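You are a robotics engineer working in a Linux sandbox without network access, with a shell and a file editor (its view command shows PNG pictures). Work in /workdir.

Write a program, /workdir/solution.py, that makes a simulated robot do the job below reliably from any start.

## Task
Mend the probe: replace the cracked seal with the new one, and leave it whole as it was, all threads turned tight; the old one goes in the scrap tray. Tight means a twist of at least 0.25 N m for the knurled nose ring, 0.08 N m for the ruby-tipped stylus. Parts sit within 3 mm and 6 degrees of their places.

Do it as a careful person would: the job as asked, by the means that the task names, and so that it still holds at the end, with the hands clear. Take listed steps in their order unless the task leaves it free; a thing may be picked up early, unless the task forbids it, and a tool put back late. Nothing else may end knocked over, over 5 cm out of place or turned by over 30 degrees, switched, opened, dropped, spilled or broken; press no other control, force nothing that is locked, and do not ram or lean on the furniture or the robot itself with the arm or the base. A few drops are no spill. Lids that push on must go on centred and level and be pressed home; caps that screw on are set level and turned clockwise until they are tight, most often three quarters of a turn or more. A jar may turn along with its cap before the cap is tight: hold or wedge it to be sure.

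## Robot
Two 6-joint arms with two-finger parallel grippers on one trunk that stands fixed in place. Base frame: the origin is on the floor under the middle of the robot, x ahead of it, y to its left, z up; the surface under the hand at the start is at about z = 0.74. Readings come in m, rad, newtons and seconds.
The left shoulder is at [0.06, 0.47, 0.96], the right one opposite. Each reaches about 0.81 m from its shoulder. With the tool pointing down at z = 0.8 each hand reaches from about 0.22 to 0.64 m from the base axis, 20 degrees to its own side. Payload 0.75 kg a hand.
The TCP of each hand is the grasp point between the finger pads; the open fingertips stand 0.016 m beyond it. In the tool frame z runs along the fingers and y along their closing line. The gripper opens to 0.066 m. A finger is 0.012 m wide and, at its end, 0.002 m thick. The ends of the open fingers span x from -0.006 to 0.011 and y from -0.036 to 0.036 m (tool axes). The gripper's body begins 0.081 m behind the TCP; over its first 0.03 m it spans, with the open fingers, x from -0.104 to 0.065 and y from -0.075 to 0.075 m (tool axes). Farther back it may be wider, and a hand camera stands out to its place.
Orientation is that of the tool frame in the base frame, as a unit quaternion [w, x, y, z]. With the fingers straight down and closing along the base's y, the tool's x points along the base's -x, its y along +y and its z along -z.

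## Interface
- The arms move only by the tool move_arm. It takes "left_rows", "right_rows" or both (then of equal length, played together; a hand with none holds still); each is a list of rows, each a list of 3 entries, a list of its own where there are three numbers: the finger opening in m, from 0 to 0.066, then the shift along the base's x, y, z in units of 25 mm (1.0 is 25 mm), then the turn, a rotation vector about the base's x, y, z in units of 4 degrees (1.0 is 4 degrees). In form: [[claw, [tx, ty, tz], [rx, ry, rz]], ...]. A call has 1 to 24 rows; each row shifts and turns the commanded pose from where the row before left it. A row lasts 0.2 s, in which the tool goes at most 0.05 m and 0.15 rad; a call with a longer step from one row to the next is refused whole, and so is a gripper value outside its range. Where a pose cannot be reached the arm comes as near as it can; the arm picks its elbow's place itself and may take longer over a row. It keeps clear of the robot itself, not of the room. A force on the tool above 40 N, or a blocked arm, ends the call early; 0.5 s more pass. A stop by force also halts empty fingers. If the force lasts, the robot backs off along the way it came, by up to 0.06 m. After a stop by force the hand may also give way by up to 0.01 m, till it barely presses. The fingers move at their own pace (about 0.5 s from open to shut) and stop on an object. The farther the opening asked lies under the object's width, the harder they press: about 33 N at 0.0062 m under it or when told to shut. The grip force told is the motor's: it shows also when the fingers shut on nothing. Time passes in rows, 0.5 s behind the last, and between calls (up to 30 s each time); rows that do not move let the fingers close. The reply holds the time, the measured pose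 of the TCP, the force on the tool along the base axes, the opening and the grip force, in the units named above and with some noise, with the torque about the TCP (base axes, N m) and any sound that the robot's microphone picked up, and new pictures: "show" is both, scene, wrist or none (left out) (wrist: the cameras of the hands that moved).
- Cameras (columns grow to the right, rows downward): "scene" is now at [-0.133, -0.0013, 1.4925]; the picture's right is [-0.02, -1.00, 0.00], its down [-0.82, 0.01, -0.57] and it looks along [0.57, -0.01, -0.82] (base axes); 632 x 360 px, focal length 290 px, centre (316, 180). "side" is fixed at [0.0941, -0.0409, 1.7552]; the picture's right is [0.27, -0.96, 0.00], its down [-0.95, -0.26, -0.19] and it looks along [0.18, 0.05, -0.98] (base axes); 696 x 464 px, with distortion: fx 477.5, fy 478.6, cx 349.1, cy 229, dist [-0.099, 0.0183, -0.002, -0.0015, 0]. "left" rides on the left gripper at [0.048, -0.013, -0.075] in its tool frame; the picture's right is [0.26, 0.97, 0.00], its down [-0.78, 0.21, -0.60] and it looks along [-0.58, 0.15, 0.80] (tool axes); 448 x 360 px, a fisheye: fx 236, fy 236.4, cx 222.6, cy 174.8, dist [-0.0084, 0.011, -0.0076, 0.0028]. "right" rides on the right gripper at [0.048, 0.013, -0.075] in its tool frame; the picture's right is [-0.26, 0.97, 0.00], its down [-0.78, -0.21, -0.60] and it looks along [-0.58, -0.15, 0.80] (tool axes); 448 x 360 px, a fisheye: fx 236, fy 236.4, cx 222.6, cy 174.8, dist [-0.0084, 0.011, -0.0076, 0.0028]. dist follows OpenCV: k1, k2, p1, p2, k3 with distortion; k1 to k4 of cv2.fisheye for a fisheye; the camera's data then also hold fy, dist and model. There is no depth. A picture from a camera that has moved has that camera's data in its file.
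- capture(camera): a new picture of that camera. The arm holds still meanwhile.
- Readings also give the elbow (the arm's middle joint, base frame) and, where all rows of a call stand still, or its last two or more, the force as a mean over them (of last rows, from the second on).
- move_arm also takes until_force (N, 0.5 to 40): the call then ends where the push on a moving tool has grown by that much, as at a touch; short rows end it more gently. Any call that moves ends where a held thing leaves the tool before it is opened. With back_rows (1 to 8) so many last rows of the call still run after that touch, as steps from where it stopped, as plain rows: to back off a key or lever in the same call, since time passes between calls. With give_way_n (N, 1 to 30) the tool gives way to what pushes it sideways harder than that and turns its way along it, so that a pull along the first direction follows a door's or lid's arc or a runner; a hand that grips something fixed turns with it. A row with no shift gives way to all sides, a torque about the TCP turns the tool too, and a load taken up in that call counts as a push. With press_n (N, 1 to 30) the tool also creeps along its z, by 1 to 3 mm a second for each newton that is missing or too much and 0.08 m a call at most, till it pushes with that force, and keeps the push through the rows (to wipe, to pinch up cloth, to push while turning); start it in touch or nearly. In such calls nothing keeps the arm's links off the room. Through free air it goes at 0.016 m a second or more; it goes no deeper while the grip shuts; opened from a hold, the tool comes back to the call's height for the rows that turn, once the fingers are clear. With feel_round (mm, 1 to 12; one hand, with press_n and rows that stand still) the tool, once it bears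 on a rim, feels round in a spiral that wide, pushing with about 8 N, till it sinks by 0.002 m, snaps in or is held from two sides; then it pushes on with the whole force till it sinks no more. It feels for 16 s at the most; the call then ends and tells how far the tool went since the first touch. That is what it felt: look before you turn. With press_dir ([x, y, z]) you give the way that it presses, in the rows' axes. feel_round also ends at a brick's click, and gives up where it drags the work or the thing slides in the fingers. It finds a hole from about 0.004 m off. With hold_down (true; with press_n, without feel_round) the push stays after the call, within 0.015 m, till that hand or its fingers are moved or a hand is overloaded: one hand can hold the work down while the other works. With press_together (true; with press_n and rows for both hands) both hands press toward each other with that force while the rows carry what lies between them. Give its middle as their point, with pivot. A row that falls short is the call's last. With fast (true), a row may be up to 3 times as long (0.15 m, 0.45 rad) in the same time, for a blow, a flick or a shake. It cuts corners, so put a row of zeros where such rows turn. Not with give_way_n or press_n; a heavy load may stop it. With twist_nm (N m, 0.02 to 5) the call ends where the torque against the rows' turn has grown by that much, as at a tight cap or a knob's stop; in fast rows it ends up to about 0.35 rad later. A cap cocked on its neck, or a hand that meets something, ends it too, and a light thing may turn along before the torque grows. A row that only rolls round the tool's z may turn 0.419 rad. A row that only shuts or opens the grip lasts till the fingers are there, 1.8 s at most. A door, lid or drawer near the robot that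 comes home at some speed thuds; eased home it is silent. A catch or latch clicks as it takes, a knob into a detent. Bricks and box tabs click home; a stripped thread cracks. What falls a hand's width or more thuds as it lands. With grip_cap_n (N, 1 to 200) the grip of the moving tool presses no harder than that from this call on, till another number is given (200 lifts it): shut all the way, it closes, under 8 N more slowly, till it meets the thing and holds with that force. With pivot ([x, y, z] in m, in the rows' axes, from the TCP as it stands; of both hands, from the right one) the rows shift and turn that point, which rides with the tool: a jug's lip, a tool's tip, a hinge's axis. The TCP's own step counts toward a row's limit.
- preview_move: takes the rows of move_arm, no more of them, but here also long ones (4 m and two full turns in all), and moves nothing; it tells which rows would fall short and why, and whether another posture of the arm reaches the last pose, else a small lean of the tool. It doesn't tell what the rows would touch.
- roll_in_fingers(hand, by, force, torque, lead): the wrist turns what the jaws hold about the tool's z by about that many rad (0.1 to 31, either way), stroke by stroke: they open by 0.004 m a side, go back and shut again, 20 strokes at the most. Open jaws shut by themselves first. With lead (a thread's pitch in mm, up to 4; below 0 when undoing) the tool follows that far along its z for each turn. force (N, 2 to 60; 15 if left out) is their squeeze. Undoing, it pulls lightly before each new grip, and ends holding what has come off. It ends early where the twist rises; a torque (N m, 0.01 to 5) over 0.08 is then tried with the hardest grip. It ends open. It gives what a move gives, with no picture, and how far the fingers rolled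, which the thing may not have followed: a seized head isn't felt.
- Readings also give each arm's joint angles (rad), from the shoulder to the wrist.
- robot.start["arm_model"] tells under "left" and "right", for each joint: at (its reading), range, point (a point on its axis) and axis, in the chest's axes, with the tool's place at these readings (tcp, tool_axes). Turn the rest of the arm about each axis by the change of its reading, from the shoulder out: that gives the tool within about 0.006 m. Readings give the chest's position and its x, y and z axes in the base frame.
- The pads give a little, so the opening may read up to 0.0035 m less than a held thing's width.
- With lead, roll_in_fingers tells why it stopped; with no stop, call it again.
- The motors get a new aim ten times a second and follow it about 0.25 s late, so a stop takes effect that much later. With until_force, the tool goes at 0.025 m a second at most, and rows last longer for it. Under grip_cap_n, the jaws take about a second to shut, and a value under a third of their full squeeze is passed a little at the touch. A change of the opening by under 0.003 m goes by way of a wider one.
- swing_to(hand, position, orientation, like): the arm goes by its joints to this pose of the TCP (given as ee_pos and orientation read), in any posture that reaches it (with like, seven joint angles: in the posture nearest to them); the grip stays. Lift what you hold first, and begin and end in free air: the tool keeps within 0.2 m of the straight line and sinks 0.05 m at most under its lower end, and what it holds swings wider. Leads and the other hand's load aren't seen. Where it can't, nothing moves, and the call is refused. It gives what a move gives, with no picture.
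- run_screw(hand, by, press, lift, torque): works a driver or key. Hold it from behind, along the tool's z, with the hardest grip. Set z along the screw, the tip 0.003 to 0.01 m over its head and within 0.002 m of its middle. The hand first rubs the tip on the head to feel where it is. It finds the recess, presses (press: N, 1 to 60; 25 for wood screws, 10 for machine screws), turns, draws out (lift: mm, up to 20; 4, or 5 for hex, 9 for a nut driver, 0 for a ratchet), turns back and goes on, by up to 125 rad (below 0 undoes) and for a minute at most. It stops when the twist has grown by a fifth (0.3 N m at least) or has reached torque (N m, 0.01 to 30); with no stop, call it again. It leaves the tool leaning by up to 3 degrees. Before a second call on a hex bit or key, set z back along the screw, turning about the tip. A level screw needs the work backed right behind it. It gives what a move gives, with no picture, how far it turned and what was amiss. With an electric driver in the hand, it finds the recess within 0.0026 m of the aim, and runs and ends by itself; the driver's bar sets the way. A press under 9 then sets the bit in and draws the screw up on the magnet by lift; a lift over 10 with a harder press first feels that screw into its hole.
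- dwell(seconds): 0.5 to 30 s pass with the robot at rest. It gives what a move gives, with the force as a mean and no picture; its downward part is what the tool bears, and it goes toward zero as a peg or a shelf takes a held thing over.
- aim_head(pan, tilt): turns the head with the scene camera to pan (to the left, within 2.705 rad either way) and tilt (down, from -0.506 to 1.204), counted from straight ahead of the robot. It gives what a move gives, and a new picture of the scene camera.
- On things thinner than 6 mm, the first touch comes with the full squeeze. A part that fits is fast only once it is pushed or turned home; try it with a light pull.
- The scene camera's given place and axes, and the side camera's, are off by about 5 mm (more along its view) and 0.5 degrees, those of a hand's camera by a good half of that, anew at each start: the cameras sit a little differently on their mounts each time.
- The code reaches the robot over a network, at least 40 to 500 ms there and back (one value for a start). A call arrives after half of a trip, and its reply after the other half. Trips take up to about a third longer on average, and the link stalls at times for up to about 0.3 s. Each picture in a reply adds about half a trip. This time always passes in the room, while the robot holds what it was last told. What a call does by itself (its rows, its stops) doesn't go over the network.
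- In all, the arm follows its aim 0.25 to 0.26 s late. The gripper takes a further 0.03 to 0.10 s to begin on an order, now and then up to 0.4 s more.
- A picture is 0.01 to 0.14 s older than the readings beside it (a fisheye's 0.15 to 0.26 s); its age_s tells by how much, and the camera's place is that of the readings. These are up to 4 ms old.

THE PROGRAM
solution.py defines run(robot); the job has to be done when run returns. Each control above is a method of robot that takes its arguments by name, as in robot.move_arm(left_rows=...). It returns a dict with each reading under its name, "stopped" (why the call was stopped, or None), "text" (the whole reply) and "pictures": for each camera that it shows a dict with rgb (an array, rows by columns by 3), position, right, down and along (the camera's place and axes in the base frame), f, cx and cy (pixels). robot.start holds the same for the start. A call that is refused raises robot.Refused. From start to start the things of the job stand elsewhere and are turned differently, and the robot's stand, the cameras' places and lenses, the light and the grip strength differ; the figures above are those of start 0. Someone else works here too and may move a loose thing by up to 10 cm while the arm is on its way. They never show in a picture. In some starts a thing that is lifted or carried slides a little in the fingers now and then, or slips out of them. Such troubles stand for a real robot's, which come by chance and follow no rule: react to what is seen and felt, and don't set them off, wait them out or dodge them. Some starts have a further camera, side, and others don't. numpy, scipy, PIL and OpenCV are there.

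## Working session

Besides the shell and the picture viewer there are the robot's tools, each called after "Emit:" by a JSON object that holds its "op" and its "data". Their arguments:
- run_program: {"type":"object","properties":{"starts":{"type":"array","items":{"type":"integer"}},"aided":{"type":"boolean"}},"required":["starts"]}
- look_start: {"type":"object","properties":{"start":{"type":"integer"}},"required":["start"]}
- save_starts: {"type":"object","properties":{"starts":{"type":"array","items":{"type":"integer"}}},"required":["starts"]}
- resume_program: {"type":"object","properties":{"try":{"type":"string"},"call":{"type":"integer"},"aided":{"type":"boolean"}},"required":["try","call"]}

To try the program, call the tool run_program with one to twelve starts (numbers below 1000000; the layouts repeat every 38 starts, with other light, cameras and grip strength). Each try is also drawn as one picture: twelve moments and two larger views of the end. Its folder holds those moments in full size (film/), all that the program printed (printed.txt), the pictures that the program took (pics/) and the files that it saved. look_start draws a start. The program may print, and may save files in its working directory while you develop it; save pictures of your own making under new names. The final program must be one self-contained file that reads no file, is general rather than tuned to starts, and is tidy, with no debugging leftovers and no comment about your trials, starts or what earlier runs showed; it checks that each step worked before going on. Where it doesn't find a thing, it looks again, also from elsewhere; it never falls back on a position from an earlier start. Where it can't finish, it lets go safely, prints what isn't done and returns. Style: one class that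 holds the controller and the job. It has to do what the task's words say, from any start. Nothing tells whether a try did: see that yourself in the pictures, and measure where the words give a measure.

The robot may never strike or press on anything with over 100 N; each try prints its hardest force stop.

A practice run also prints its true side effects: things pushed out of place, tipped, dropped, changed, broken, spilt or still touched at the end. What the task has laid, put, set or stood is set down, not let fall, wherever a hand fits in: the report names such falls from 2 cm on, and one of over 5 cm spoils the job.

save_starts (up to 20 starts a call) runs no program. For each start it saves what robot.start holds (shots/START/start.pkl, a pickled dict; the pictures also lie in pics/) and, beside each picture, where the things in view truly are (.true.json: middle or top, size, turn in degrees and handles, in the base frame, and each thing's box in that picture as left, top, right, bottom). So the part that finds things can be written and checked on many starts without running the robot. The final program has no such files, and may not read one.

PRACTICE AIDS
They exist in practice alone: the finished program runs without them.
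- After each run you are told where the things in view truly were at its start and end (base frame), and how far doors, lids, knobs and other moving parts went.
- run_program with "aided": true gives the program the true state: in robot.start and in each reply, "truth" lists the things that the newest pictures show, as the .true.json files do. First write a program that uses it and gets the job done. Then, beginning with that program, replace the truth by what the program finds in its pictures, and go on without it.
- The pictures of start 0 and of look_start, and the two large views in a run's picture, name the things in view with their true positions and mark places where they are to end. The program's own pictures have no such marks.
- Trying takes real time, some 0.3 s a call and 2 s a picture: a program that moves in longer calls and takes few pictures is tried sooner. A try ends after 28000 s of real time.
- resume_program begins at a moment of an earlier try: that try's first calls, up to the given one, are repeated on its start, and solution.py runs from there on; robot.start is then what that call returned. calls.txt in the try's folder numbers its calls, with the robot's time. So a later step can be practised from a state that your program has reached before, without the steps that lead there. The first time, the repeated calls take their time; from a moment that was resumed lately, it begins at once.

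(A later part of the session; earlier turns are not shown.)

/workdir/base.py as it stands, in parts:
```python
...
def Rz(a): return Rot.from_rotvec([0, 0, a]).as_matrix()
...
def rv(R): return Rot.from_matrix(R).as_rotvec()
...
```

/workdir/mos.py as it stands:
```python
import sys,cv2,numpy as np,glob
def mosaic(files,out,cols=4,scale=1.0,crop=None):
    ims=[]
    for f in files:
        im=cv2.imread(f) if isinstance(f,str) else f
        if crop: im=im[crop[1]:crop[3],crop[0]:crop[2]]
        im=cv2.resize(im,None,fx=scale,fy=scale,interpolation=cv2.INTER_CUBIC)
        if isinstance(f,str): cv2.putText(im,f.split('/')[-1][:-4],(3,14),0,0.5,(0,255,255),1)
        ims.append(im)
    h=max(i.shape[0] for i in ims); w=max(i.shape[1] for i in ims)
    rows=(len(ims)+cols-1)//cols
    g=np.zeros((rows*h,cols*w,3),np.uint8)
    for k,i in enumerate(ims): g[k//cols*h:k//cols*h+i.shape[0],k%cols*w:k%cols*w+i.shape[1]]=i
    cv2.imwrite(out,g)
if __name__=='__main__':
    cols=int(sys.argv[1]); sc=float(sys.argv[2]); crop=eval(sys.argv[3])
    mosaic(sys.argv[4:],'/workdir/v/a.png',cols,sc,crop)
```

```bash
cd /workdir; sed -n 3,4p runs/004_start0/printed.txt | cut -c1-900; cat > kin.py <<'E'
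from base import *
IDX=[0,1,3,4,5,6]
def fk(m,q):
    R=np.eye(3); t=np.zeros(3); axes=[]; pts=[]
    for k,i in enumerate(IDX):
        a=np.array(m['axis'][i]); a/=np.linalg.norm(a); p=np.array(m['point'][i])+[0,0,0.96]
        axes.append(R@a); pts.append(R@p+t)
        Ri=Rot.from_rotvec(a*(q[k]-m['at'][i])).as_matrix()
        t=t+R@(p-Ri@p); R=R@Ri
    P=R@(np.array(m['tcp'])+[0,0,0.96])+t
    RR=R@np.array(m['tool_axes']).T
    J=np.array([np.r_[np.cross(a,P-p),a] for a,p in zip(axes,pts)]).T
    return P,RR,J
def ik(m,p,R,q):
    q=np.array(q,float)
    for _ in range(20):
        P,RR,J=fk(m,q); e=np.r_[p-P,rv(R@RR.T)]
        q+=np.linalg.solve(J.T@J+1e-8*np.eye(6),J.T@e)
    return q
E
python3 -c "
from kin import *
am,L=pickle.load(open('runs/004_start0/arm.pkl','rb'))
m=am['left']
np.set_printoptions(precision=1)
for k,(p,R,r) in enumerate(L):
    if k>90 and k%3: continue
    if 33<k<61: continue
    q=np.array(r['left_joint angles'])[IDX]
    P,RR,J=fk(m,q); qc=ik(m,p,R,q)
    tau=J.T@np.r_[r['left_wrist_force'],r['left_ft_torque']]
    print(k,(p-[.41,.05,.94])*1e3,(np.array(r['left_ee_pos'])-[.41,.05,.94])*1e3,'dq',np.round((q-qc)*1e3).astype(int),'tau',tau[:3])
"

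```

```text
{'stopped': None, 'text': 'every row is in reach', 'every row is in reach': '', 'truth': [{'name': 'new seal', 'centre': [0.358, 0.166, 0.745], 'size': [0.032, 0.032, 0.01], 'yaw': -85.0, 'tilt': 0, 'foot_top_z': [0.74, 0.75]}, {'name': 'knurled nose ring', 'centre': [0.41, 0.05, 0.837], 'size': [0.049, 0.048, 0.023], 'yaw': -90.0, 'tilt': 0, 'foot_top_z': [0.826, 0.849]}, {'name': 'ruby-tipped stylus', 'centre': [0.41, 0.05, 0.876], 'size': [0.018, 0.018, 0.051], 'yaw': -90.0, 'tilt': 0, 'foot_top_z': [0.851, 0.902]}, {'name': 'scrap', 'top': [0.261, -0.204, 0.744], 'size': [0.104, 0.084], 'yaw': -116.0}, {'name': 'leaflet', 'centre': [0.623, -0.042, 0.873], 'size': [0.42, 0.193, 0.265], 'yaw': -96.0, 'tilt': 0, 'foot_top_z': [0.74, 1.005]}, {'name': 'scrap tray', 'centre': [0.261, -0.204, 0.754], 'size': [0.11, 0.09, 0.028], 'yaw': -116.0, 'tilt': 0, 'foot_top_z': [0.74, 0.768]}], 'pic
{'stopped': None, 'text': 'left hand would fall short: row 1 (row 1: the arm is stretched; short by 0.123 m and 0.0 rad; no clear posture reaches the last pose from here)', 'left hand would fall short': 'row 1 (row 1: the arm is stretched; short by 0.123 m and 0.0 rad; no clear posture reaches the last pose from here)', 'truth': [{'name': 'new seal', 'centre': [0.358, 0.166, 0.745], 'size': [0.032, 0.032, 0.01], 'yaw': -85.0, 'tilt': 0, 'foot_top_z': [0.74, 0.75]}, {'name': 'knurled nose ring', 'centre': [0.41, 0.05, 0.837], 'size': [0.049, 0.048, 0.023], 'yaw': -90.0, 'tilt': 0, 'foot_top_z': [0.826, 0.849]}, {'name': 'ruby-tipped stylus', 'centre': [0.41, 0.05, 0.876], 'size': [0.018, 0.018, 0.051], 'yaw': -90.0, 'tilt': 0, 'foot_top_z': [0.851, 0.902]}, {'name': 'scrap', 'top': [0.261, -0.204, 0.744], 'size': [0.104, 0.084], 'yaw': -116.0}, {'name': 'leaflet', 'centre': [0.623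, -0.042
0 [ 0.  0. 40.] [-2.3  1.4 40.1] dq [  0 -11  17   2  -3   1] tau [0.1 1.7 3.9]
1 [0. 0. 0.] [ -1.7   0.9 -12. ] dq [ 0 16 12  2 -4  1] tau [ 0.6 -1.  -4.2]
2 [0. 0. 0.] [ -1.6   0.9 -12.2] dq [ 0 14 12  2 -6  1] tau [-0.4 -1.3 -4.3]
3 [0. 0. 0.] [ -1.6   1.  -12.1] dq [ 0 14 14  2 -6  1] tau [-0.1 -1.6 -4.3]
4 [0. 0. 0.] [ -1.6   1.  -12.1] dq [ 0 14 14  2 -6  1] tau [ 0.3 -1.1 -4. ]
5 [2. 0. 0.] [ -1.8   1.3 -12. ] dq [  3   7  27   2 -12   4] tau [0.2 1.7 1.7]
6 [4. 0. 0.] [-0.7  1.2 -9.2] dq [  4  -1  33   2 -13   4] tau [-0.   1.7  2.5]
7 [6. 0. 0.] [ 0.   0.9 -7.6] dq [  6  -9  42   2 -17   6] tau [0.5 2.1 3.5]
8 [8. 0. 0.] [ 2.4  1.3 -4.6] dq [  6 -16  45   2 -20   5] tau [0.3 2.3 4.1]
9 [10.  0.  0.] [ 4.5  1.4 -2.5] dq [  5 -19  43   2 -18   5] tau [0.3 2.1 4.2]
10 [12.  0.  0.] [ 6.6  1.3 -3.2] dq [  5 -18  44   2 -19   5] tau [0.8 1.9 4.2]
11 [14.  0.  0.] [ 8.9  0.6 -2.8] dq [  5 -18  42   2 -18   6] tau [0.2 2.3 4.5]
12 [16.  0.  0.] [10.3 -0.1 -2.5] dq [  6 -16  39   2 -16   9] tau [0.4 2.3 4.5]
13 [14.  0.  0.] [10.4 -0.1 -2.5] dq [ 3 -7 23  2 -9  6] tau [0.3 1.5 3.3]
14 [12.  0.  0.] [10.   0.1 -5.8] dq [  1   1  16   2 -11   3] tau [ 0.3 -1.5 -2.9]
15 [10.  0.  0.] [  8.7   1.9 -12.1] dq [ -2  11  22   2 -12   1] tau [-0.3 -1.7 -4.2]
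16 [8. 0. 0.] [  8.6   1.9 -12.2] dq [-5 17 10  2 -6 -2] tau [-0.5 -2.4 -4.7]
17 [6. 0. 0.] [  6.3   2.4 -13.3] dq [-4 15 15  2 -8 -5] tau [-0.2 -1.2 -4.5]
18 [4. 0. 0.] [  5.   3. -13.] dq [-6 16 14  2 -7 -6] tau [-0.2 -1.  -4.2]
19 [2. 0. 0.] [  3.7   3.4 -13.9] dq [ -7  16  16   2 -10  -6] tau [-0.2 -1.6 -4.6]
20 [0. 0. 0.] [  0.9   3.8 -14.3] dq [ -7  13  24   2 -15  -8] tau [-0.3 -1.  -4.4]
21 [-2.  0.  0.] [ -0.6   3.3 -13.3] dq [-6 16 15  2 -9 -7] tau [ 0.1 -0.7 -4.2]
22 [-4.  0.  0.] [ -3.3   3.6 -13.8] dq [ -6  13  22   2 -14  -7] tau [-0.2 -0.8 -4. ]
23 [-6.  0.  0.] [ -4.6   3.9 -14. ] dq [ -7  15  22   2 -13  -8] tau [ 0.1 -0.7 -4.1]
24 [-8.  0.  0.] [ -6.3   4.1 -14.2] dq [ -7  14  22   2 -14  -7] tau [-0.4 -1.7 -4.7]
25 [-10.   0.   0.] [ -8.6   3.4 -13.6] dq [ -7  17  16   2 -10  -6] tau [ 0.1 -0.7 -4.1]
26 [-12.   0.   0.] [-10.    3.6 -13.2] dq [-8 16 15  2 -9 -7] tau [-0.4 -1.1 -4.4]
27 [-10.   0.   0.] [-10.6   3.4 -12.9] dq [ -3   8  28   2 -16  -2] tau [-0.4  0.8 -1.4]
28 [-8.  0.  0.] [-10.8   3.4 -11.5] dq [  0   1  36   2 -15   0] tau [0.4 1.8 2.2]
29 [-6.  0.  0.] [-9.8  2.2 -7.9] dq [  2  -5  36   2 -15   3] tau [0.5 2.2 3.1]
30 [-4.  0.  0.] [-8.4  0.6 -2.9] dq [  5 -12  31   2 -14   6] tau [0.5 1.6 4.1]
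31 [-2.  0.  0.] [-7.2  0.1 -2.5] dq [  6 -12  29   2 -10   7] tau [0.5 2.  4.2]
32 [0. 0. 0.] [-5.   0.  -2.7] dq [  5 -10  28   2 -11   8] tau [0.6 2.  4.4]
33 [0. 2. 0.] [-3.6  1.2 -2.7] dq [ 4 -1 13  2 -4  7] tau [0.3 0.6 1.5]
61 [0. 0. 2.] [ -3.5  -1.  -13.8] dq [  5  20  19   2 -13   6] tau [-0.1  0.1 -2.2]
62 [0. 0. 4.] [ -4.3   0.2 -13.7] dq [  5  18  25   2 -13   6] tau [0.6 2.3 0.5]
63 [0. 0. 6.] [ -4.3   0.4 -11.4] dq [  5  18  25   2 -12   6] tau [0.1 2.3 1.4]
64 [0. 0. 8.] [-4.3  0.1 -8.2] dq [ 5 18 22  2 -8  6] tau [0.2 2.8 1.9]
65 [ 0.  0. 10.] [-4.2  0.3 -6.8] dq [  5  15  30   2 -15   6] tau [ 0.4  0.7 -1.6]
66 [ 0.  0. 12.] [-4.7  1.  -5.3] dq [  5  12  37   2 -17   6] tau [0.2 2.3 0.8]
67 [ 0.  0. 14.] [-4.9  1.4 -5. ] dq [  5  12  45   2 -21   6] tau [0.1 2.4 1. ]
68 [ 0.  0. 16.] [-5.1  1.3 -2.2] dq [  4  11  43   2 -21   6] tau [0.5 2.6 1.4]
69 [ 0.  0. 14.] [-4.2  0.7 -1.7] dq [  4  10  34   2 -16   6] tau [-0.3  1.3 -1. ]
70 [ 0.  0. 12.] [-3.8  0.4 -1.5] dq [  4  10  26   2 -12   6] tau [ 0.1  0.5 -0.9]
71 [ 0.  0. 10.] [-3.5 -0.3 -3.1] dq [  4  10  24   2 -15   6] tau [ 0.1 -0.8 -3.6]
72 [0. 0. 8.] [-3.3 -0.6 -3.8] dq [  4  11  20   2 -12   6] tau [ 0.1 -1.6 -4.3]
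73 [0. 0. 6.] [-3.6  0.  -7.1] dq [  4  11  23   2 -14   6] tau [ 0.4 -0.9 -3.1]
74 [0. 0. 4.] [-3.2 -0.4 -7. ] dq [ 4 11 16  2 -9  6] tau [ 0.1 -1.2 -3.4]
75 [0. 0. 2.] [-2.6 -1.1 -7. ] dq [ 4 11 10  2 -8  6] tau [ 0.  -1.4 -3.4]
76 [0. 0. 0.] [-2.4 -1.  -9. ] dq [ 4 11 10  2 -8  6] tau [-0.  -1.  -3.1]
77 [ 0.  0. -2.] [ -2.3  -0.9 -10.6] dq [ 4 11  8  2 -7  6] tau [ 0.1 -1.7 -3.6]
78 [ 0.  0. -4.] [ -2.5  -0.9 -11.9] dq [ 4 11  8  2 -5  6] tau [ 0.  -0.9 -3.3]
79 [ 0.  0. -6.] [ -2.6  -0.3 -16. ] dq [  4  11  14   2 -10   6] tau [-0.1 -1.7 -3.8]
80 [ 0.  0. -8.] [ -2.2  -0.7 -16.1] dq [ 4 11  9  2 -6  6] tau [ 0.2 -1.1 -3. ]
81 [  0.   0. -10.] [ -2.9  -0.2 -19.5] dq [ 4 10 13  2 -9  6] tau [ 0.  -1.5 -3.8]
82 [  0.   0. -12.] [ -3.2   0.3 -22.6] dq [  4  10  18   2 -11   5] tau [ 0.4 -1.3 -3.8]
83 [  0.   0. -10.] [ -3.1   0.4 -22.5] dq [  4  10  25   2 -18   5] tau [ 0.3 -0.5 -3.2]
84 [ 0.  0. -8.] [ -3.9   1.2 -22.4] dq [  4   9  31   2 -18   5] tau [-0.1  0.8 -1.5]
85 [ 0.  0. -6.] [ -4.7   2.5 -21.8] dq [  4   9  37   2 -17   5] tau [0.3 2.6 2. ]
86 [ 0.  0. -4.] [ -4.1   1.7 -17. ] dq [  4   9  29   2 -12   5] tau [0.3 2.5 2.5]
87 [ 0.  0. -2.] [ -3.3   1.1 -12.9] dq [ 4  7 21  2 -9  5] tau [0.4 1.9 2.6]
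88 [0. 0. 0.] [ -3.7   1.5 -11.9] dq [ 2  7 26  2 -9  5] tau [-0.3  1.7  1.5]
89 [ 5.5 -9.2  0.8] [ 2.1 -6.6 -3. ] dq [  3 -14  40  -5 -16  -7] tau [0.6 1.7 4.2]
90 [ 4.3  9.2 10.9] [ 5.5 12.7  7.5] dq [ -7 -13  33   3 -20  10] tau [-0.4  1.9  4. ]
93 [ 4.6 -4.7 19.9] [ 6.6 -2.1 16.6] dq [ -7 -14  39   1 -22  -6] tau [-0.5  2.   3.5]
96 [ 3.8 -6.5  7.8] [ 0.6 -3.6  4.7] dq [ -2 -25  55   9 -28 -11] tau [-0.2  2.   4.1]
99 [ -3.8 -12.1   1.8] [ -5.6 -12.   -4.8] dq [  3   0  21  -4 -15  -6] tau [-0.3 -1.1 -2.5]
102 [18.  -1.6 15.2] [16.5  0.3 11.2] dq [  0 -21  53   1 -31   7] tau [0.2 2.5 4.1]
105 [-14.   18.9  17.8] [-12.2  18.9   4.9] dq [-5 25  0  5 -8 -2] tau [ 0.2 -1.3 -4.3]
108 [10.3  0.5 18.6] [ 5.7  3.6 16.5] dq [  4 -34  67  -4 -34   4] tau [0.2 1.8 3.8]
111 [12.4  2.4  5.8] [11.3  2.4 -6.6] dq [  2  11  20   0 -16  -6] tau [ 0.5 -1.5 -4.3]
114 [-19.6  -5.4   1.6] [-21.8  -2.1 -11.2] dq [ -2   5  32   1 -16  -4] tau [-0.2  1.2  0.8]
117 [15.3  0.4  6.9] [13.9  5.5  5.2] dq [ -7 -34  69   9 -35   5] tau [-0.6  2.1  4. ]
```

```bash
cd /workdir; ls runs/004_start0/pics/*.png | grep -v 000_ | wc -l; python3 mos.py 4 1 None $(ls runs/004_start0/pics/*.png | grep -v 000_ | sed -n '1p;3p;4p;9p;10p;17p;19p;20p;23p;24p;26p;27p')
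```

```text
27
```

View /workdir/v/a.png

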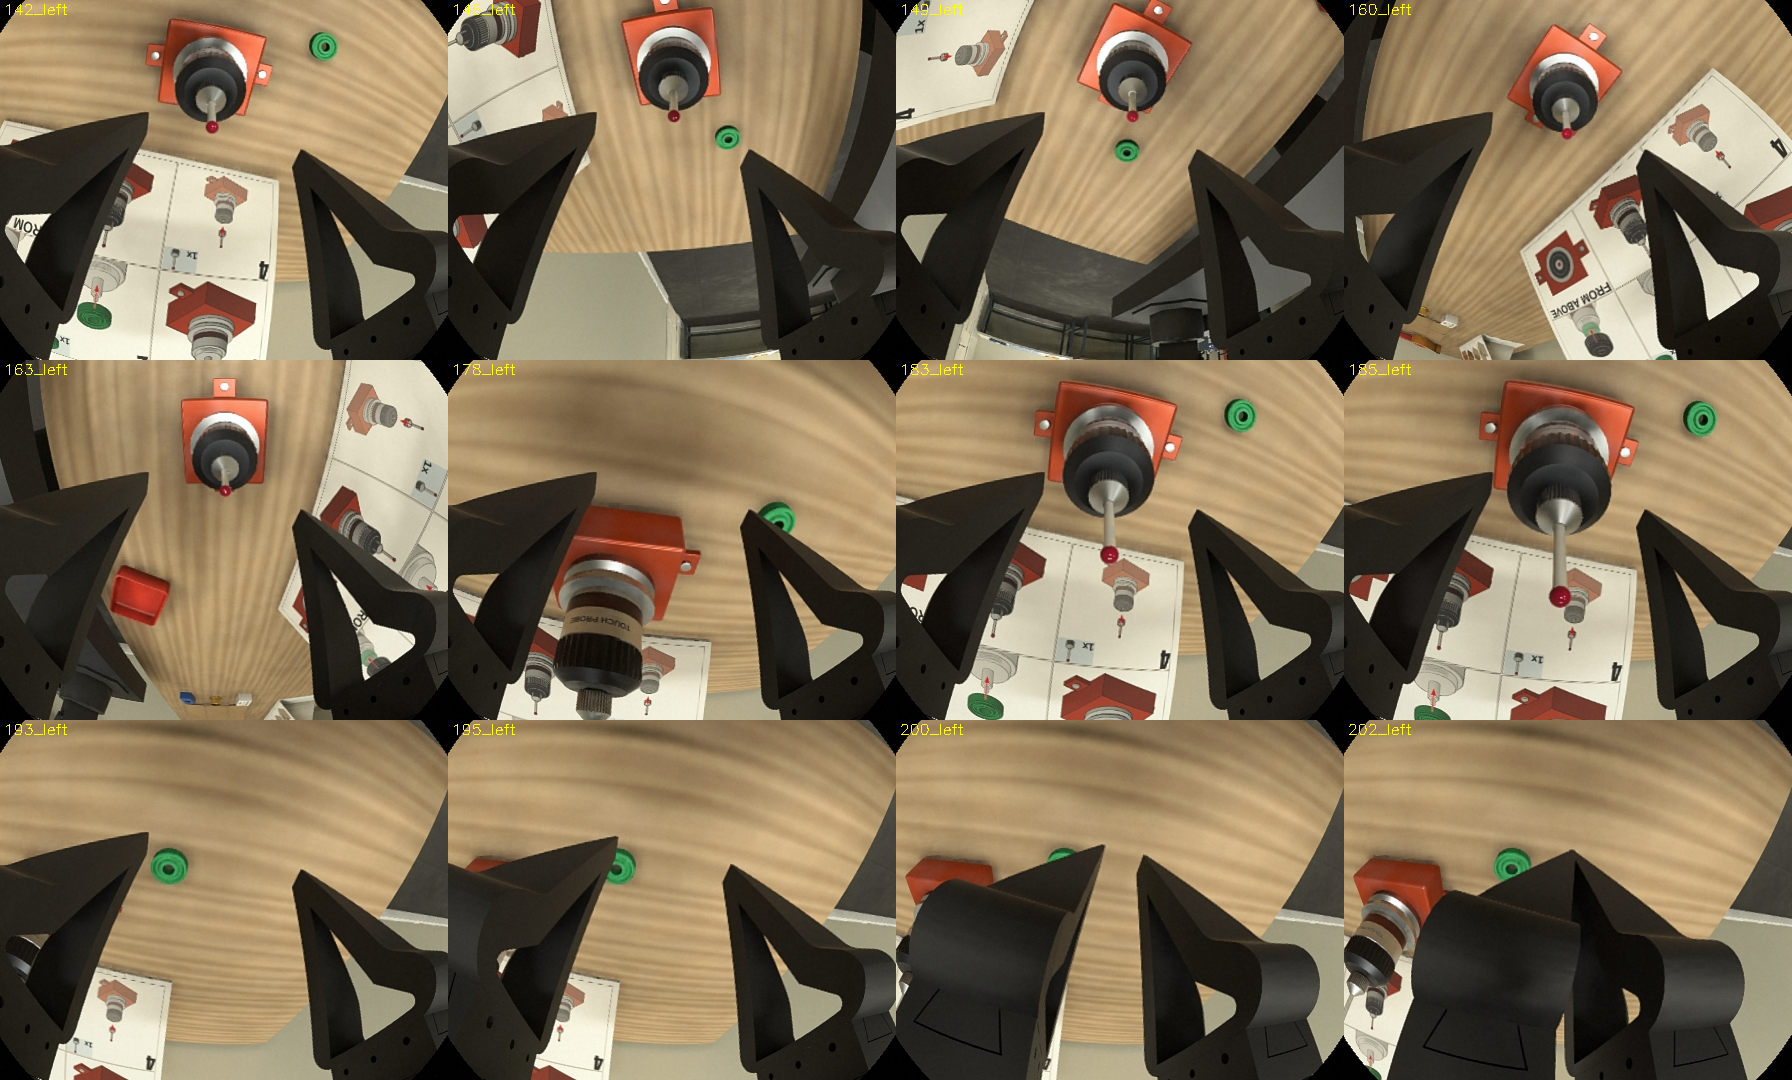

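```bash
cd /workdir; python3 -c "
import cv2,numpy as np
from mos import mosaic
def c(f,x0,y0,w,s):
    im=cv2.imread(f+'.png')[y0:y0+w,x0:x0+w]
    im=cv2.resize(im,None,fx=s,fy=s,interpolation=cv2.INTER_CUBIC)
    for x in range((x0+19)//20*20,x0+w,20):
        X=int((x-x0+.5)*s); cv2.line(im,(X,0),(X,8),(255,255,0)); cv2.putText(im,str(x),(X-12,20),0,0.4,(255,255,0))
    for y in range((y0+19)//20*20,y0+w,20):
        Y=int((y-y0+.5)*s); cv2.line(im,(0,Y),(8,Y),(255,255,0)); cv2.putText(im,str(y),(10,Y+4),0,0.4,(255,255,0))
    return im
mosaic([c('runs/003_start0/pics/012_left',100,20,225,4),c('runs/004_start0/pics/183_left',100,0,225,4)],'v/a.png',2)
"
```

```text
(no output)
```

View /workdir/v/a.png

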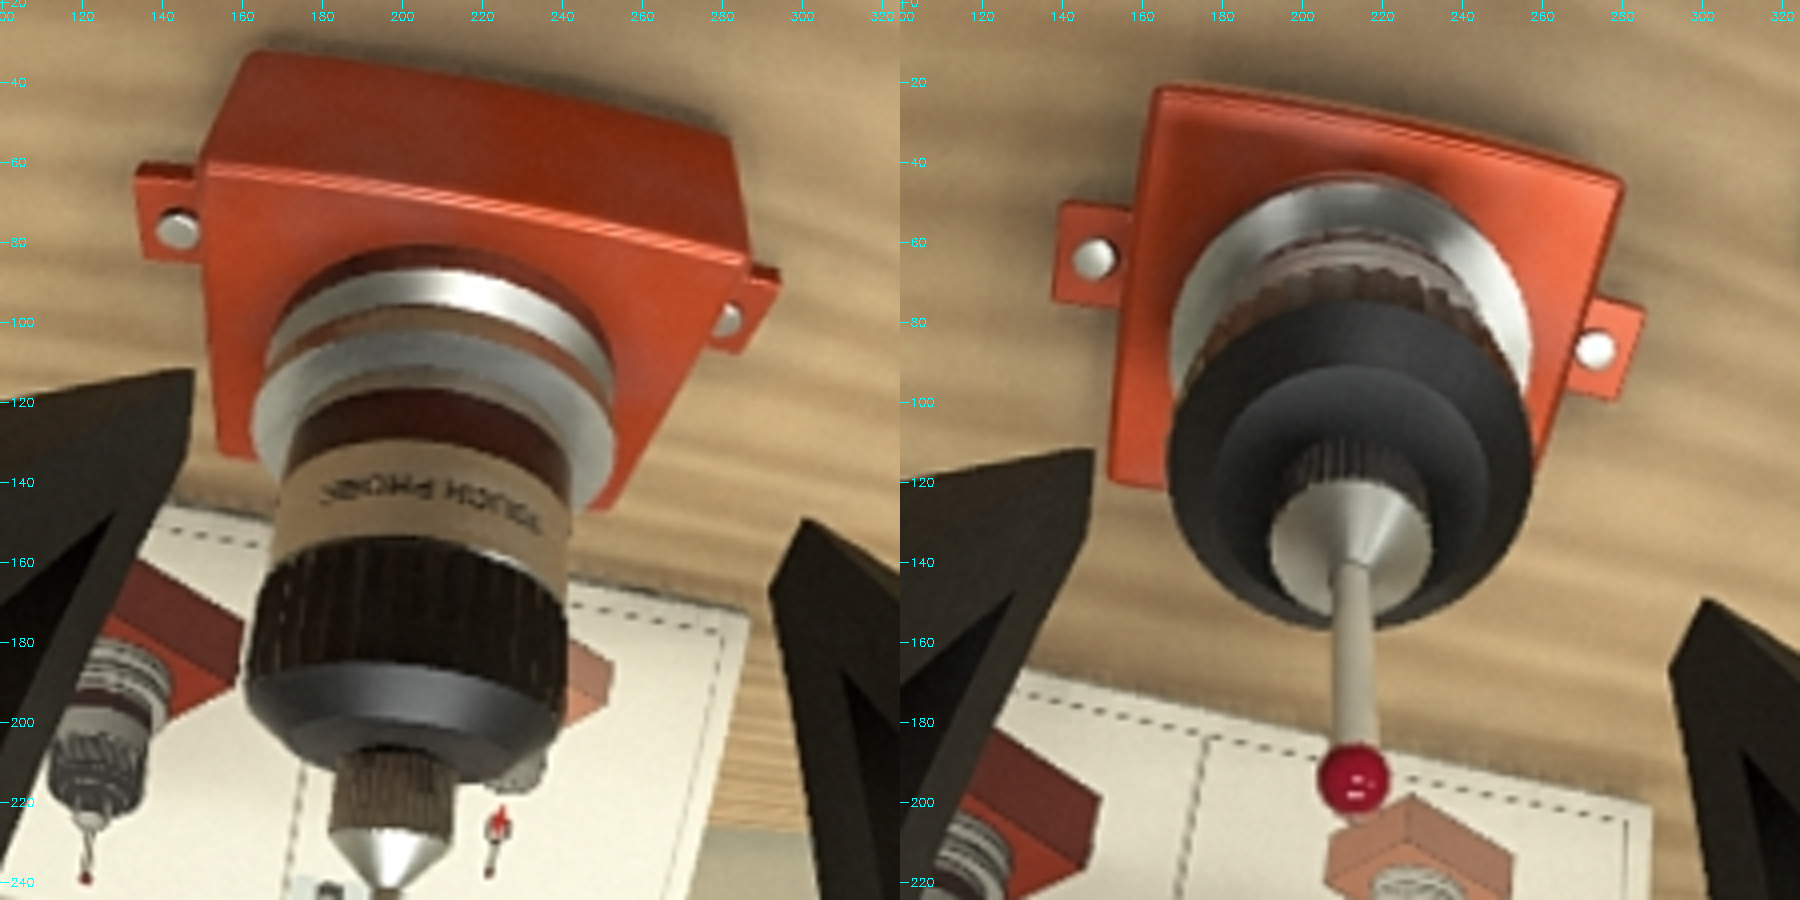

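```bash
cd /workdir; cat > vis.py <<'E'
from base import *
from scipy.ndimage import map_coordinates
from scipy.optimize import least_squares
import json
def T_(R,p):
    T=np.eye(4); T[:3,:3]=R; T[:3,3]=p; return T
def inv(T): return T_(T[:3,:3].T,-T[:3,:3].T@T[:3,3])
def app(T,P): return np.asarray(P)@T[:3,:3].T+T[:3,3]
def twist(x): return T_(Rot.from_rotvec(x[3:]).as_matrix(),x[:3])
def untwist(T): return np.r_[T[:3,3],rv(T[:3,:3])]
def show6(T): 
    x=untwist(T); return '[%6.1f %6.1f %6.1f mm | %5.2f %5.2f %5.2f deg]'%(*(x[:3]*1e3),*np.degrees(x[3:]))
def loadpic(f):
    d=json.load(open(f[:-4]+'.json')); d['rgb']=cv2.imread(f)[:,:,::-1].copy(); return d
class View:
    def __init__(s,pic):
        s.pic=pic; s.rgb=np.asarray(pic['rgb']); s.f=np.array([pic['f'],pic.get('fy',pic['f'])]); s.c=np.array([pic['cx'],pic['cy']])
        s.k=np.array(pic['dist']) if pic.get('model')=='fisheye' else None
        s.T=T_(Rot.from_matrix(np.array([pic['right'],pic['down'],pic['along']]).T).as_matrix(),pic['position'])
        im=cv2.GaussianBlur(s.rgb.astype(np.float32),(0,0),0.7); r,g,b=im[...,0],im[...,1],im[...,2]
        s.ch={'red':r-g,'grey':g-r,'light':(r+g+b)/3,'dark':-(r+g+b)/3,'green':g-r,'black':-r}
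    def proj(s,P):
        P=np.atleast_2d(P)
        if s.k is None: return P[:,:2]/P[:,2:]*s.f+s.c
        r=np.hypot(P[:,0],P[:,1])+1e-12; t=np.arctan2(r,P[:,2]); t2=t*t
        td=t*(1+t2*(s.k[0]+t2*(s.k[1]+t2*(s.k[2]+t2*s.k[3]))))
        return P[:,:2]*(td/r)[:,None]*s.f+s.c
    def ray(s,uv):
        m=(np.atleast_2d(uv)-s.c)/s.f; td=np.hypot(*m.T)+1e-12
        if s.k is None: t=np.arctan(td)
        else:
            t=td.copy()
            for _ in range(6):
                t2=t*t; t=td/(1+t2*(s.k[0]+t2*(s.k[1]+t2*(s.k[2]+t2*s.k[3]))))
        return np.c_[m*(np.sin(t)/td)[:,None],np.cos(t)]
def lathe(*prof,at=(0,0),n=48):
    a=np.arange(n)*2*np.pi/n
    return np.vstack([np.c_[at[0]+r*np.cos(a),at[1]+r*np.sin(a),np.full(n,z)] for r,z in prof])*1e-3
def block(x0,x1,y,z,bev=0):
    if not bev: return np.array([[x,yy,zz] for x in (x0,x1) for yy in (-y,y) for zz in (0,z)])*1e-3
    P=[]
    for sx,x in ((-1,x0),(1,x1)):
        for sy in (-1,1):
            for sz,zz in ((-1,0),(1,z)):
                c=np.array([x,sy*y,zz])-bev*np.array([sx,sy,sz])
                for d in ((1,0,0),(0,1,0),(0,0,1),(.707,.707,0),(.707,0,.707),(0,.707,.707)):
                    P.append(c+bev*np.array(d)*[sx,sy,sz])
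    return np.array(P)*1e-3
def inside(hull,q,margin):
    e=np.roll(hull,-1,0)-hull; n=np.c_[e[:,1],-e[:,0]]; n/=np.linalg.norm(n,axis=1)[:,None]+1e-15
    return (q@n.T-(hull*n).sum(1)).max(1)<margin
def outline(view,solids,T,spacing=3.0):
    """samples: solid index, vertex i, vertex j, fraction"""
    hs=[]
    for V,ch in solids:
        P=app(T,V); q=P[:,:2]/np.maximum(P[:,2:],1e-3)
        idx=cv2.convexHull(q.astype(np.float32),returnPoints=False)[:,0]
        hs.append((idx,q[idx],P))
    out=[]
    for k,((V,ch),(idx,h,P)) in enumerate(zip(solids,hs)):
        if ch is None: continue
        uv=view.proj(P[idx]); L=np.linalg.norm(np.roll(uv,-1,0)-uv,axis=1); cum=np.r_[0,np.cumsum(L)]
        n=int(np.clip(cum[-1]/spacing,8,200)); t=(np.arange(n)+.5)/n*cum[-1]
        e=np.searchsorted(cum,t)-1; fr=(t-cum[e])/L[e]; i=idx[e]; j=idx[(e+1)%len(idx)]
        X=P[i]+(P[j]-P[i])*fr[:,None]; q=X[:,:2]/np.maximum(X[:,2:],1e-3)
        ok=X[:,2]>0.01
        for m,(idx2,h2,_) in enumerate(hs):
            if m>k or (m<k and solids[m][1]==ch and ch=='red' and k<3): ok&=~inside(h2,q,2.0/view.f[0])
        u=view.proj(X); tg=P[j]-P[i]; tg=view.proj(X+tg/np.linalg.norm(tg,axis=1)[:,None]*1e-4)-u
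        nr=np.c_[tg[:,1],-tg[:,0]]; nr/=np.linalg.norm(nr,axis=1)[:,None]
        H,W=view.rgb.shape[:2]
        ok&=(u[:,0]>3)&(u[:,0]<W-4)&(u[:,1]>3)&(u[:,1]<H-4)
        if getattr(view,'mask',None) is not None:
            ok&=~view.mask[np.clip(u[:,1].round().astype(int),0,H-1),np.clip(u[:,0].round().astype(int),0,W-1)]
        out.append((k,i[ok],j[ok],fr[ok],u[ok],nr[ok]))
    return out
def search(img,u,nr,reach):
    s=np.arange(-reach-1,reach+1.01,0.5)
    p=u[:,None]+nr[:,None]*s[None,:,None]
    v=map_coordinates(img,[p[...,1],p[...,0]],order=1,mode='nearest')
    g=v[:,:-4]-v[:,4:]; s=s[2:-2]
    k=np.argmax(g[:,1:-1]*np.exp(-0.5*(s[1:-1]/reach)**2)*((g[:,1:-1]>=g[:,:-2])&(g[:,1:-1]>=g[:,2:])),1)+1
    r=np.arange(len(u)); a,b,c=g[r,k-1],g[r,k],g[r,k+1]
    ok=(b>=a)&(b>=c)
    return s[k]+0.5*np.clip(0.5*(a-c)/np.minimum(a-2*b+c,-1e-6),-1,1),b*ok
def match(view,solids,T,reach,thr=7):
    M=[]
    for k,i,j,fr,u,nr in outline(view,solids,T):
        if not len(u): continue
        d,st=search(view.ch[solids[k][1]],u,nr,reach); ok=st>thr
        M.append((k,i[ok],j[ok],fr[ok],(u+nr*d[:,None])[ok],nr[ok],np.minimum(st[ok]/25,1)))
    return M
def pts(solids,M): return np.vstack([solids[k][0][i]*(1-fr[:,None])+solids[k][0][j]*fr[:,None] for k,i,j,fr,*_ in M])
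def fit(view,solids,T,reaches=(14,10,7,5,3,2,2)):
    for reach in reaches:
        M=match(view,solids,T,reach); X=pts(solids,M); U=np.vstack([m[4] for m in M]); N=np.vstack([m[5] for m in M]); W=np.concatenate([m[6] for m in M])
        f=lambda x: np.r_[((view.proj(app(T@twist(x),X))-U)*N).sum(1)*W, x[3:]*reach*10, x[:3]*reach*20]
        r=least_squares(f,np.zeros(6),loss='cauchy',f_scale=max(0.4,reach/5),x_scale=[.001]*3+[.01]*3)
        T=T@twist(r.x)
    return T,M,r.fun[:-6]
def draw(view,solids,T,s=3,crop=(100,0,340,240),M=None):
    im=cv2.resize(view.rgb[:,:,::-1],None,fx=s,fy=s,interpolation=cv2.INTER_CUBIC)
    for k,i,j,fr,u,nr in outline(view,solids,T):
        for p in u: cv2.circle(im,tuple(np.round(((p+.5)*s-.5)*16).astype(int)),16,(255,255,0),-1,cv2.LINE_AA,4)
    return im[crop[1]*s:crop[3]*s,crop[0]*s:crop[2]*s]
E
cat > ba.py <<'E'
from vis import *
from mos import mosaic
import glob
D=dict(bx=45,by=45,bz=32,tx=65,ty=12,tz=5,sx=55,sr=4.5,sz=7,fr=31,fz=48,rr=24,rz0=86,rz1=104,rr2=16,hr=8.8,hz=123,ub=3,uz=159)
def model(D):
    d=type('o',(),D)
    ball=[(d.ub*np.cos(a),d.uz+d.ub*np.sin(a)) for a in np.linspace(-1.4,1.4,11)]
    return [(block(-d.tx,-40,d.ty,d.tz),'red'),(block(40,d.tx,d.ty,d.tz),'red'),(block(-d.bx,d.bx,d.by,d.bz,2),'red'),
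      (lathe((d.fr,d.fz)),'grey'),(lathe((23,d.fz),(23,86)),None),(lathe((d.rr,d.rz0),(d.rr,d.rz1)),None),(lathe((d.rr,d.rz1),(d.rr2,109)),'black'),
      (lathe((d.hr,111),(d.hr,d.hz)),None),(lathe((d.hr,d.hz),(2,131)),'light'),(lathe((2,131),(2,158)),None),(lathe(*ball,n=24),'red')]
if __name__=='__main__':
    fs=sorted(glob.glob('runs/004_start0/pics/*left.png'))[1:23]+sorted(glob.glob('runs/003_start0/pics/*left.png'))[1:7]
    W=T_(Rz(np.radians(-90)),[0.41,0.05,0.74])
    vs=[View(loadpic(f)) for f in fs]
    dark=np.all([v.rgb[...,0]<70 for v in vs],0); mask=cv2.dilate(dark.astype(np.uint8),np.ones((9,9)))>0
    for v in vs: v.mask=mask
    Ts=[inv(v.T)@W for v in vs]
    S=model(D)
    ims=[draw(vs[k],S,Ts[k],2) for k in (0,18,15,26)]
    Ts=[fit(v,S,T,(20,14,10,7,5))[0] for v,T in zip(vs,Ts)]
    ims+=[draw(vs[k],S,Ts[k],2) for k in (0,18,15,26)]
    mosaic(ims,'v/a.png',4)
    pickle.dump((fs,Ts,mask),open('ba0.pkl','wb'))
E
time python3 ba.py
```

```text
real	0m2.101s
user	0m1.957s
sys	0m0.181s
```

View /workdir/v/a.png

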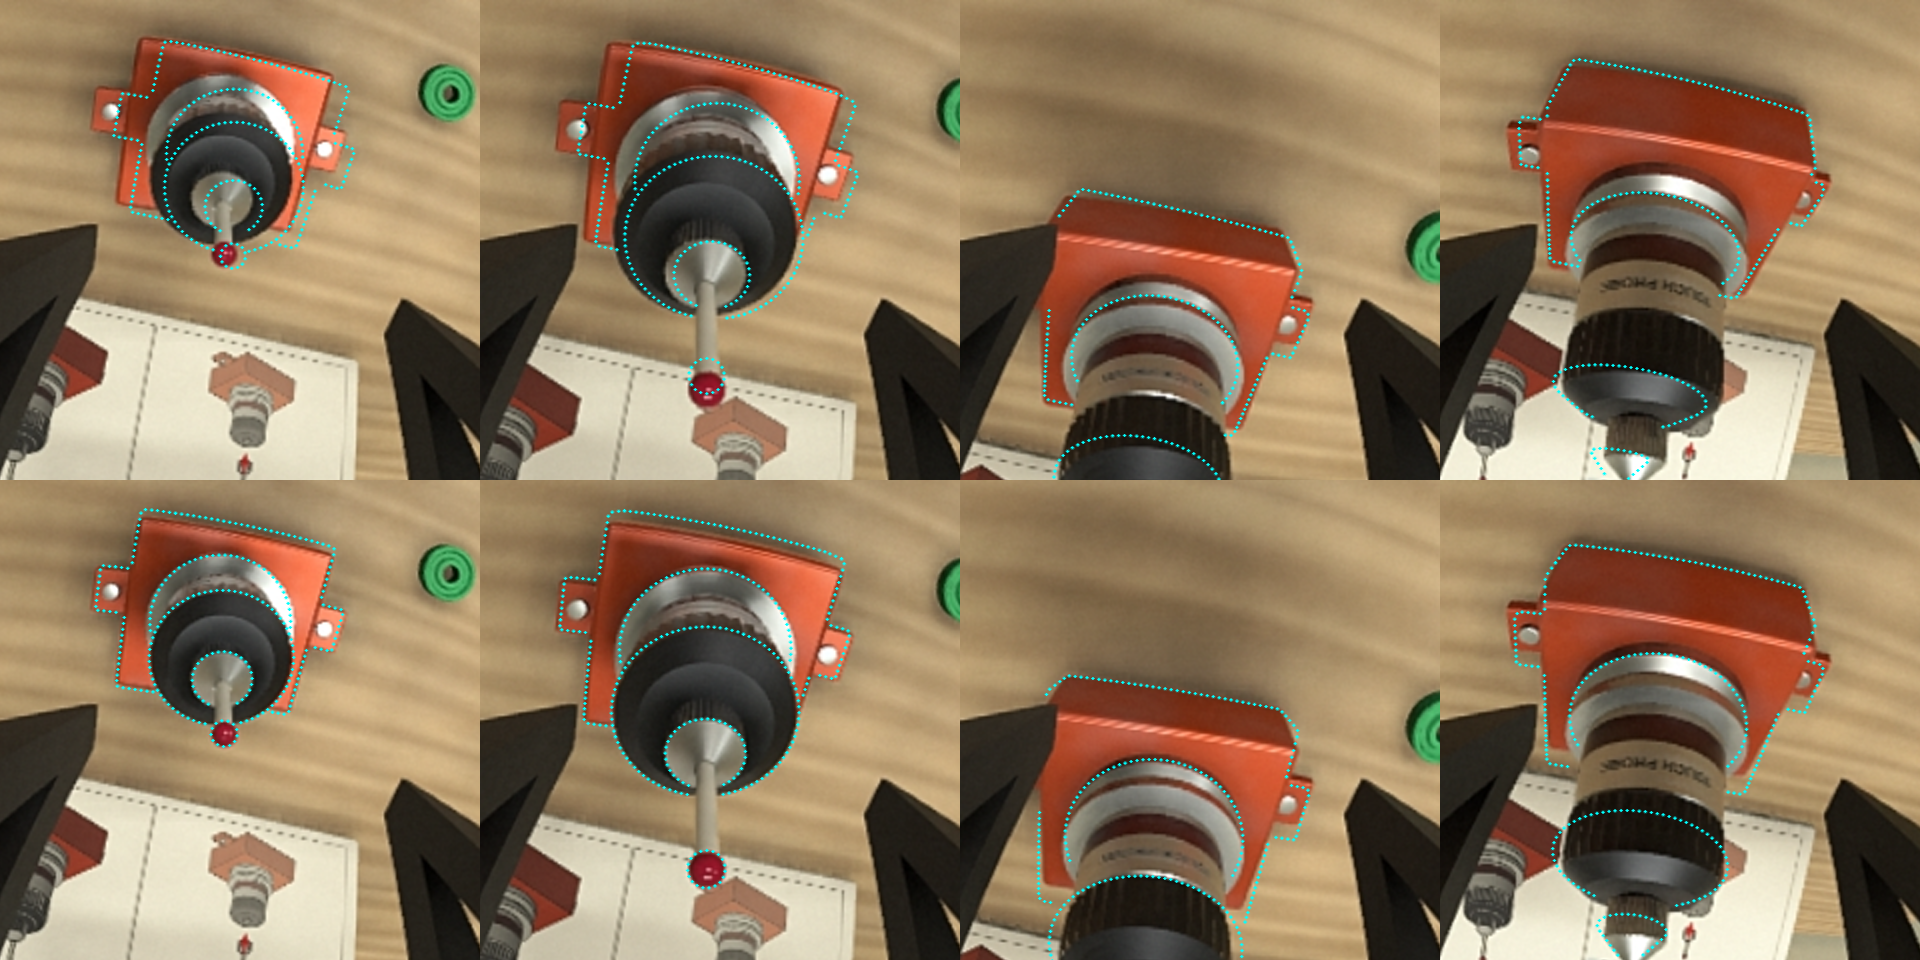

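```bash
cd /workdir; cat > ba1.py <<'E'
from vis import *
from mos import mosaic
from scipy.sparse import lil_matrix
def bundle(vs,Ts,D,model,free,reaches=(5,3,2,2),prior=None):
    D=dict(D); Ts=list(Ts)
    for reach in reaches:
        Ms=[match(v,model(D,k),T,reach) for k,(v,T) in enumerate(zip(vs,Ts))]
        UN=[(np.vstack([m[4] for m in M]),np.vstack([m[5] for m in M]),np.concatenate([m[6] for m in M])) for M in Ms]
        nf=len(free)
        def res(k,S,x): 
            U,N,W=UN[k]; return ((vs[k].proj(app(Ts[k]@twist(x),pts(S,Ms[k])))-U)*N).sum(1)*W
        for it in range(3):
            A=np.zeros((nf+6*len(vs),)*2); b=np.zeros(len(A)); allr=[]
            for k in range(len(vs)):
                S=model(D,k); r0=res(k,S,np.zeros(6)); allr.append(r0)
                J=np.array([(res(k,model({**D,n:D[n]+0.01},k),np.zeros(6))-r0)/0.01 for n in free]+[(res(k,S,np.eye(6)[a]*1e-5)-r0)/1e-2 for a in range(6)]).T
                w=1/(1+(r0/max(0.3,reach/6))**2); idx=np.r_[np.arange(nf),nf+6*k+np.arange(6)]
                A[np.ix_(idx,idx)]+=J.T@(J*w[:,None]); b[idx]-=J.T@(r0*w)
            x=np.linalg.solve(A+np.diag([0.3]*nf+[1e-4]*6*len(vs)),b)
            for a,n in enumerate(free): D[n]+=x[a]
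            for k in range(len(vs)): Ts[k]=Ts[k]@twist(x[nf+6*k:nf+6*k+6]*1e-3)
        print(reach,'med',np.median(np.abs(np.concatenate(allr))).round(3),{n:round(float(D[n]),2) for n in free})
    return D,Ts
if __name__=='__main__':
    import ba
    fs,Ts,mask=pickle.load(open('ba0.pkl','rb'))
    vs=[View(loadpic(f)) for f in fs]
    for v in vs: v.mask=mask
    W=T_(Rz(np.radians(-90)),[0.41,0.05,0.74])
    side=[np.hypot(*(v.T[:2,3]-W[:2,3]))>0.07 for v in vs]
    def model(D,k):
        S=ba.model(D)
        if side[k]: S[5]=(S[5][0],'black'); S[3]=(S[3][0],None)
        return S
    D=dict(ba.D,by=42)
    Ts=[fit(v,model(D,k),inv(v.T)@W,(20,14,10,7,5))[0] for k,v in enumerate(vs)]
    D,Ts=bundle(vs,Ts,D,model,'bx by bz tx ty tz fr fz rr rz0 rz1 hr hz ub'.split(),(6,5,4,3,2,2,2))
    mosaic([draw(vs[k],model(D,k),Ts[k],2) for k in (0,18,15,26)],'v/a.png',4)
    for f,v,T in zip(fs,vs,Ts):
        C=W@inv(T); print(f[-12:],v.T[:3,3],show6(T_(C[:3,:3]@v.T[:3,:3].T,C[:3,3]-v.T[:3,3])))
    pickle.dump((fs,Ts,D),open('ba1.pkl','wb'))
E
time python3 ba1.py
```

```text
6 med 0.216 {'bx': 44.5, 'by': 41.46, 'bz': 35.02, 'tx': 66.88, 'ty': 11.54, 'tz': 4.87, 'fr': 32.04, 'fz': 51.88, 'rr': 23.94, 'rz0': 87.09, 'rz1': 102.87, 'hr': 8.86, 'hz': 122.5, 'ub': 2.67}
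5 med 0.212 {'bx': 44.59, 'by': 41.56, 'bz': 34.88, 'tx': 67.07, 'ty': 11.61, 'tz': 4.53, 'fr': 32.14, 'fz': 52.05, 'rr': 23.98, 'rz0': 86.98, 'rz1': 102.73, 'hr': 8.89, 'hz': 122.38, 'ub': 2.69}
4 med 0.2 {'bx': 44.61, 'by': 41.58, 'bz': 34.92, 'tx': 67.11, 'ty': 11.63, 'tz': 4.54, 'fr': 32.16, 'fz': 52.09, 'rr': 23.94, 'rz0': 86.89, 'rz1': 102.86, 'hr': 8.9, 'hz': 122.35, 'ub': 2.69}
3 med 0.189 {'bx': 44.62, 'by': 41.59, 'bz': 34.98, 'tx': 67.14, 'ty': 11.65, 'tz': 4.57, 'fr': 32.17, 'fz': 52.18, 'rr': 23.89, 'rz0': 86.76, 'rz1': 103.03, 'hr': 8.9, 'hz': 122.33, 'ub': 2.7}
2 med 0.177 {'bx': 44.61, 'by': 41.59, 'bz': 35.03, 'tx': 67.15, 'ty': 11.67, 'tz': 4.57, 'fr': 32.16, 'fz': 52.39, 'rr': 23.85, 'rz0': 86.75, 'rz1': 103.16, 'hr': 8.9, 'hz': 122.34, 'ub': 2.7}
2 med 0.172 {'bx': 44.6, 'by': 41.57, 'bz': 35.04, 'tx': 67.14, 'ty': 11.67, 'tz': 4.53, 'fr': 32.14, 'fz': 52.5, 'rr': 23.83, 'rz0': 86.79, 'rz1': 103.19, 'hr': 8.9, 'hz': 122.36, 'ub': 2.7}
2 med 0.171 {'bx': 44.61, 'by': 41.57, 'bz': 35.06, 'tx': 67.15, 'ty': 11.67, 'tz': 4.55, 'fr': 32.14, 'fz': 52.52, 'rr': 23.83, 'rz0': 86.77, 'rz1': 103.2, 'hr': 8.9, 'hz': 122.36, 'ub': 2.7}
142_left.png [0.364  0.0391 1.0021] [  -0.7   -0.2   -6.2 mm |  2.65 -1.33 -2.34 deg]
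144_left.png [0.3783 0.0148 1.0032] [  -1.5   -0.5   -7.5 mm |  2.65 -1.25 -2.43 deg]
146_left.png [0.4036 0.0021 1.005 ] [  -1.7   -1.1   -6.0 mm |  2.37 -1.29 -2.35 deg]
149_left.png [0.4346 0.0063 1.0103] [  -1.1   -2.2   -5.6 mm |  2.37 -1.16 -2.12 deg]
151_left.png [0.4058 0.0003 0.999 ] [  -1.8   -1.0   -6.0 mm |  2.35 -1.24 -2.33 deg]
153_left.png [0.3775 0.0115 1.0005] [  -1.6   -0.8   -6.8 mm |  2.62 -1.28 -2.39 deg]
156_left.png [0.3599 0.0361 1.0018] [  -0.3   -0.6   -5.9 mm |  2.53 -1.29 -2.19 deg]
158_left.png [0.3615 0.0657 1.0027] [   0.2    0.1   -4.7 mm |  2.61 -1.48 -2.35 deg]
160_left.png [0.3791 0.0901 1.0126] [   0.9   -0.8   -3.9 mm |  2.46 -1.59 -2.31 deg]
163_left.png [0.4082 0.0989 1.0118] [   1.0   -1.8   -2.6 mm |  2.35 -1.68 -2.34 deg]
165_left.png [0.3811 0.0892 1.0067] [   0.7   -0.5   -3.8 mm |  2.43 -1.57 -2.28 deg]
167_left.png [0.3631 0.0673 1.0021] [   0.4   -0.1   -5.2 mm |  2.60 -1.44 -2.35 deg]
170_left.png [0.3628 0.0385 1.0018] [  -0.7   -0.1   -6.0 mm |  2.66 -1.32 -2.36 deg]
172_left.png [0.3216 0.0372 1.0029] [  13.7    2.9   -1.2 mm |  1.96  1.62 -2.77 deg]
174_left.png [0.3196 0.0399 0.9583] [  -0.5    0.6   -7.2 mm |  2.54 -1.63 -2.92 deg]
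176_left.png [0.2997 0.0416 0.9227] [   0.6    1.1   -6.9 mm |  2.39 -1.25 -3.19 deg]
178_left.png [0.2803 0.0611 0.886 ] [   3.3    0.4   -3.7 mm |  2.50  0.33 -3.23 deg]
181_left.png [0.3074 0.0417 0.9526] [  -0.1    0.8   -7.3 mm |  2.50 -1.51 -2.91 deg]
183_left.png [0.36   0.0398 0.9603] [  -0.5   -0.2   -6.4 mm |  2.69 -1.24 -2.67 deg]
185_left.png [0.3599 0.0395 0.9435] [  -0.3   -0.0   -6.6 mm |  2.69 -1.17 -2.68 deg]
187_left.png [0.3598 0.0401 0.9603] [  -0.7   -0.0   -6.5 mm |  2.67 -1.20 -2.56 deg]
189_left.png [0.3602 0.0396 1.0263] [  -0.4   -0.2   -6.3 mm |  2.63 -1.25 -2.18 deg]
003_left.png [0.3513 0.0388 1.0749] [  -2.3    3.3   -2.6 mm |  2.77 -1.13 -1.79 deg]
005_left.png [0.3612 0.0378 1.0117] [  -2.6   -1.5   -1.5 mm |  2.80 -1.20 -2.39 deg]
008_left.png [0.3211 0.041  0.9647] [   5.8    0.1   -2.3 mm |  2.57 -1.55 -2.63 deg]
010_left.png [0.3007 0.0416 0.9247] [   3.6    1.2   -2.3 mm |  2.55 -1.29 -3.00 deg]
012_left.png [0.271  0.0424 0.8916] [   8.1   -0.5   -0.0 mm |  2.38  1.53 -2.02 deg]
014_left.png [0.2624 0.04   0.8702] [   7.1   -2.3    4.2 mm |  1.87  0.86 -2.38 deg]
real	0m7.821s
user	0m7.882s
sys	0m0.132s
```

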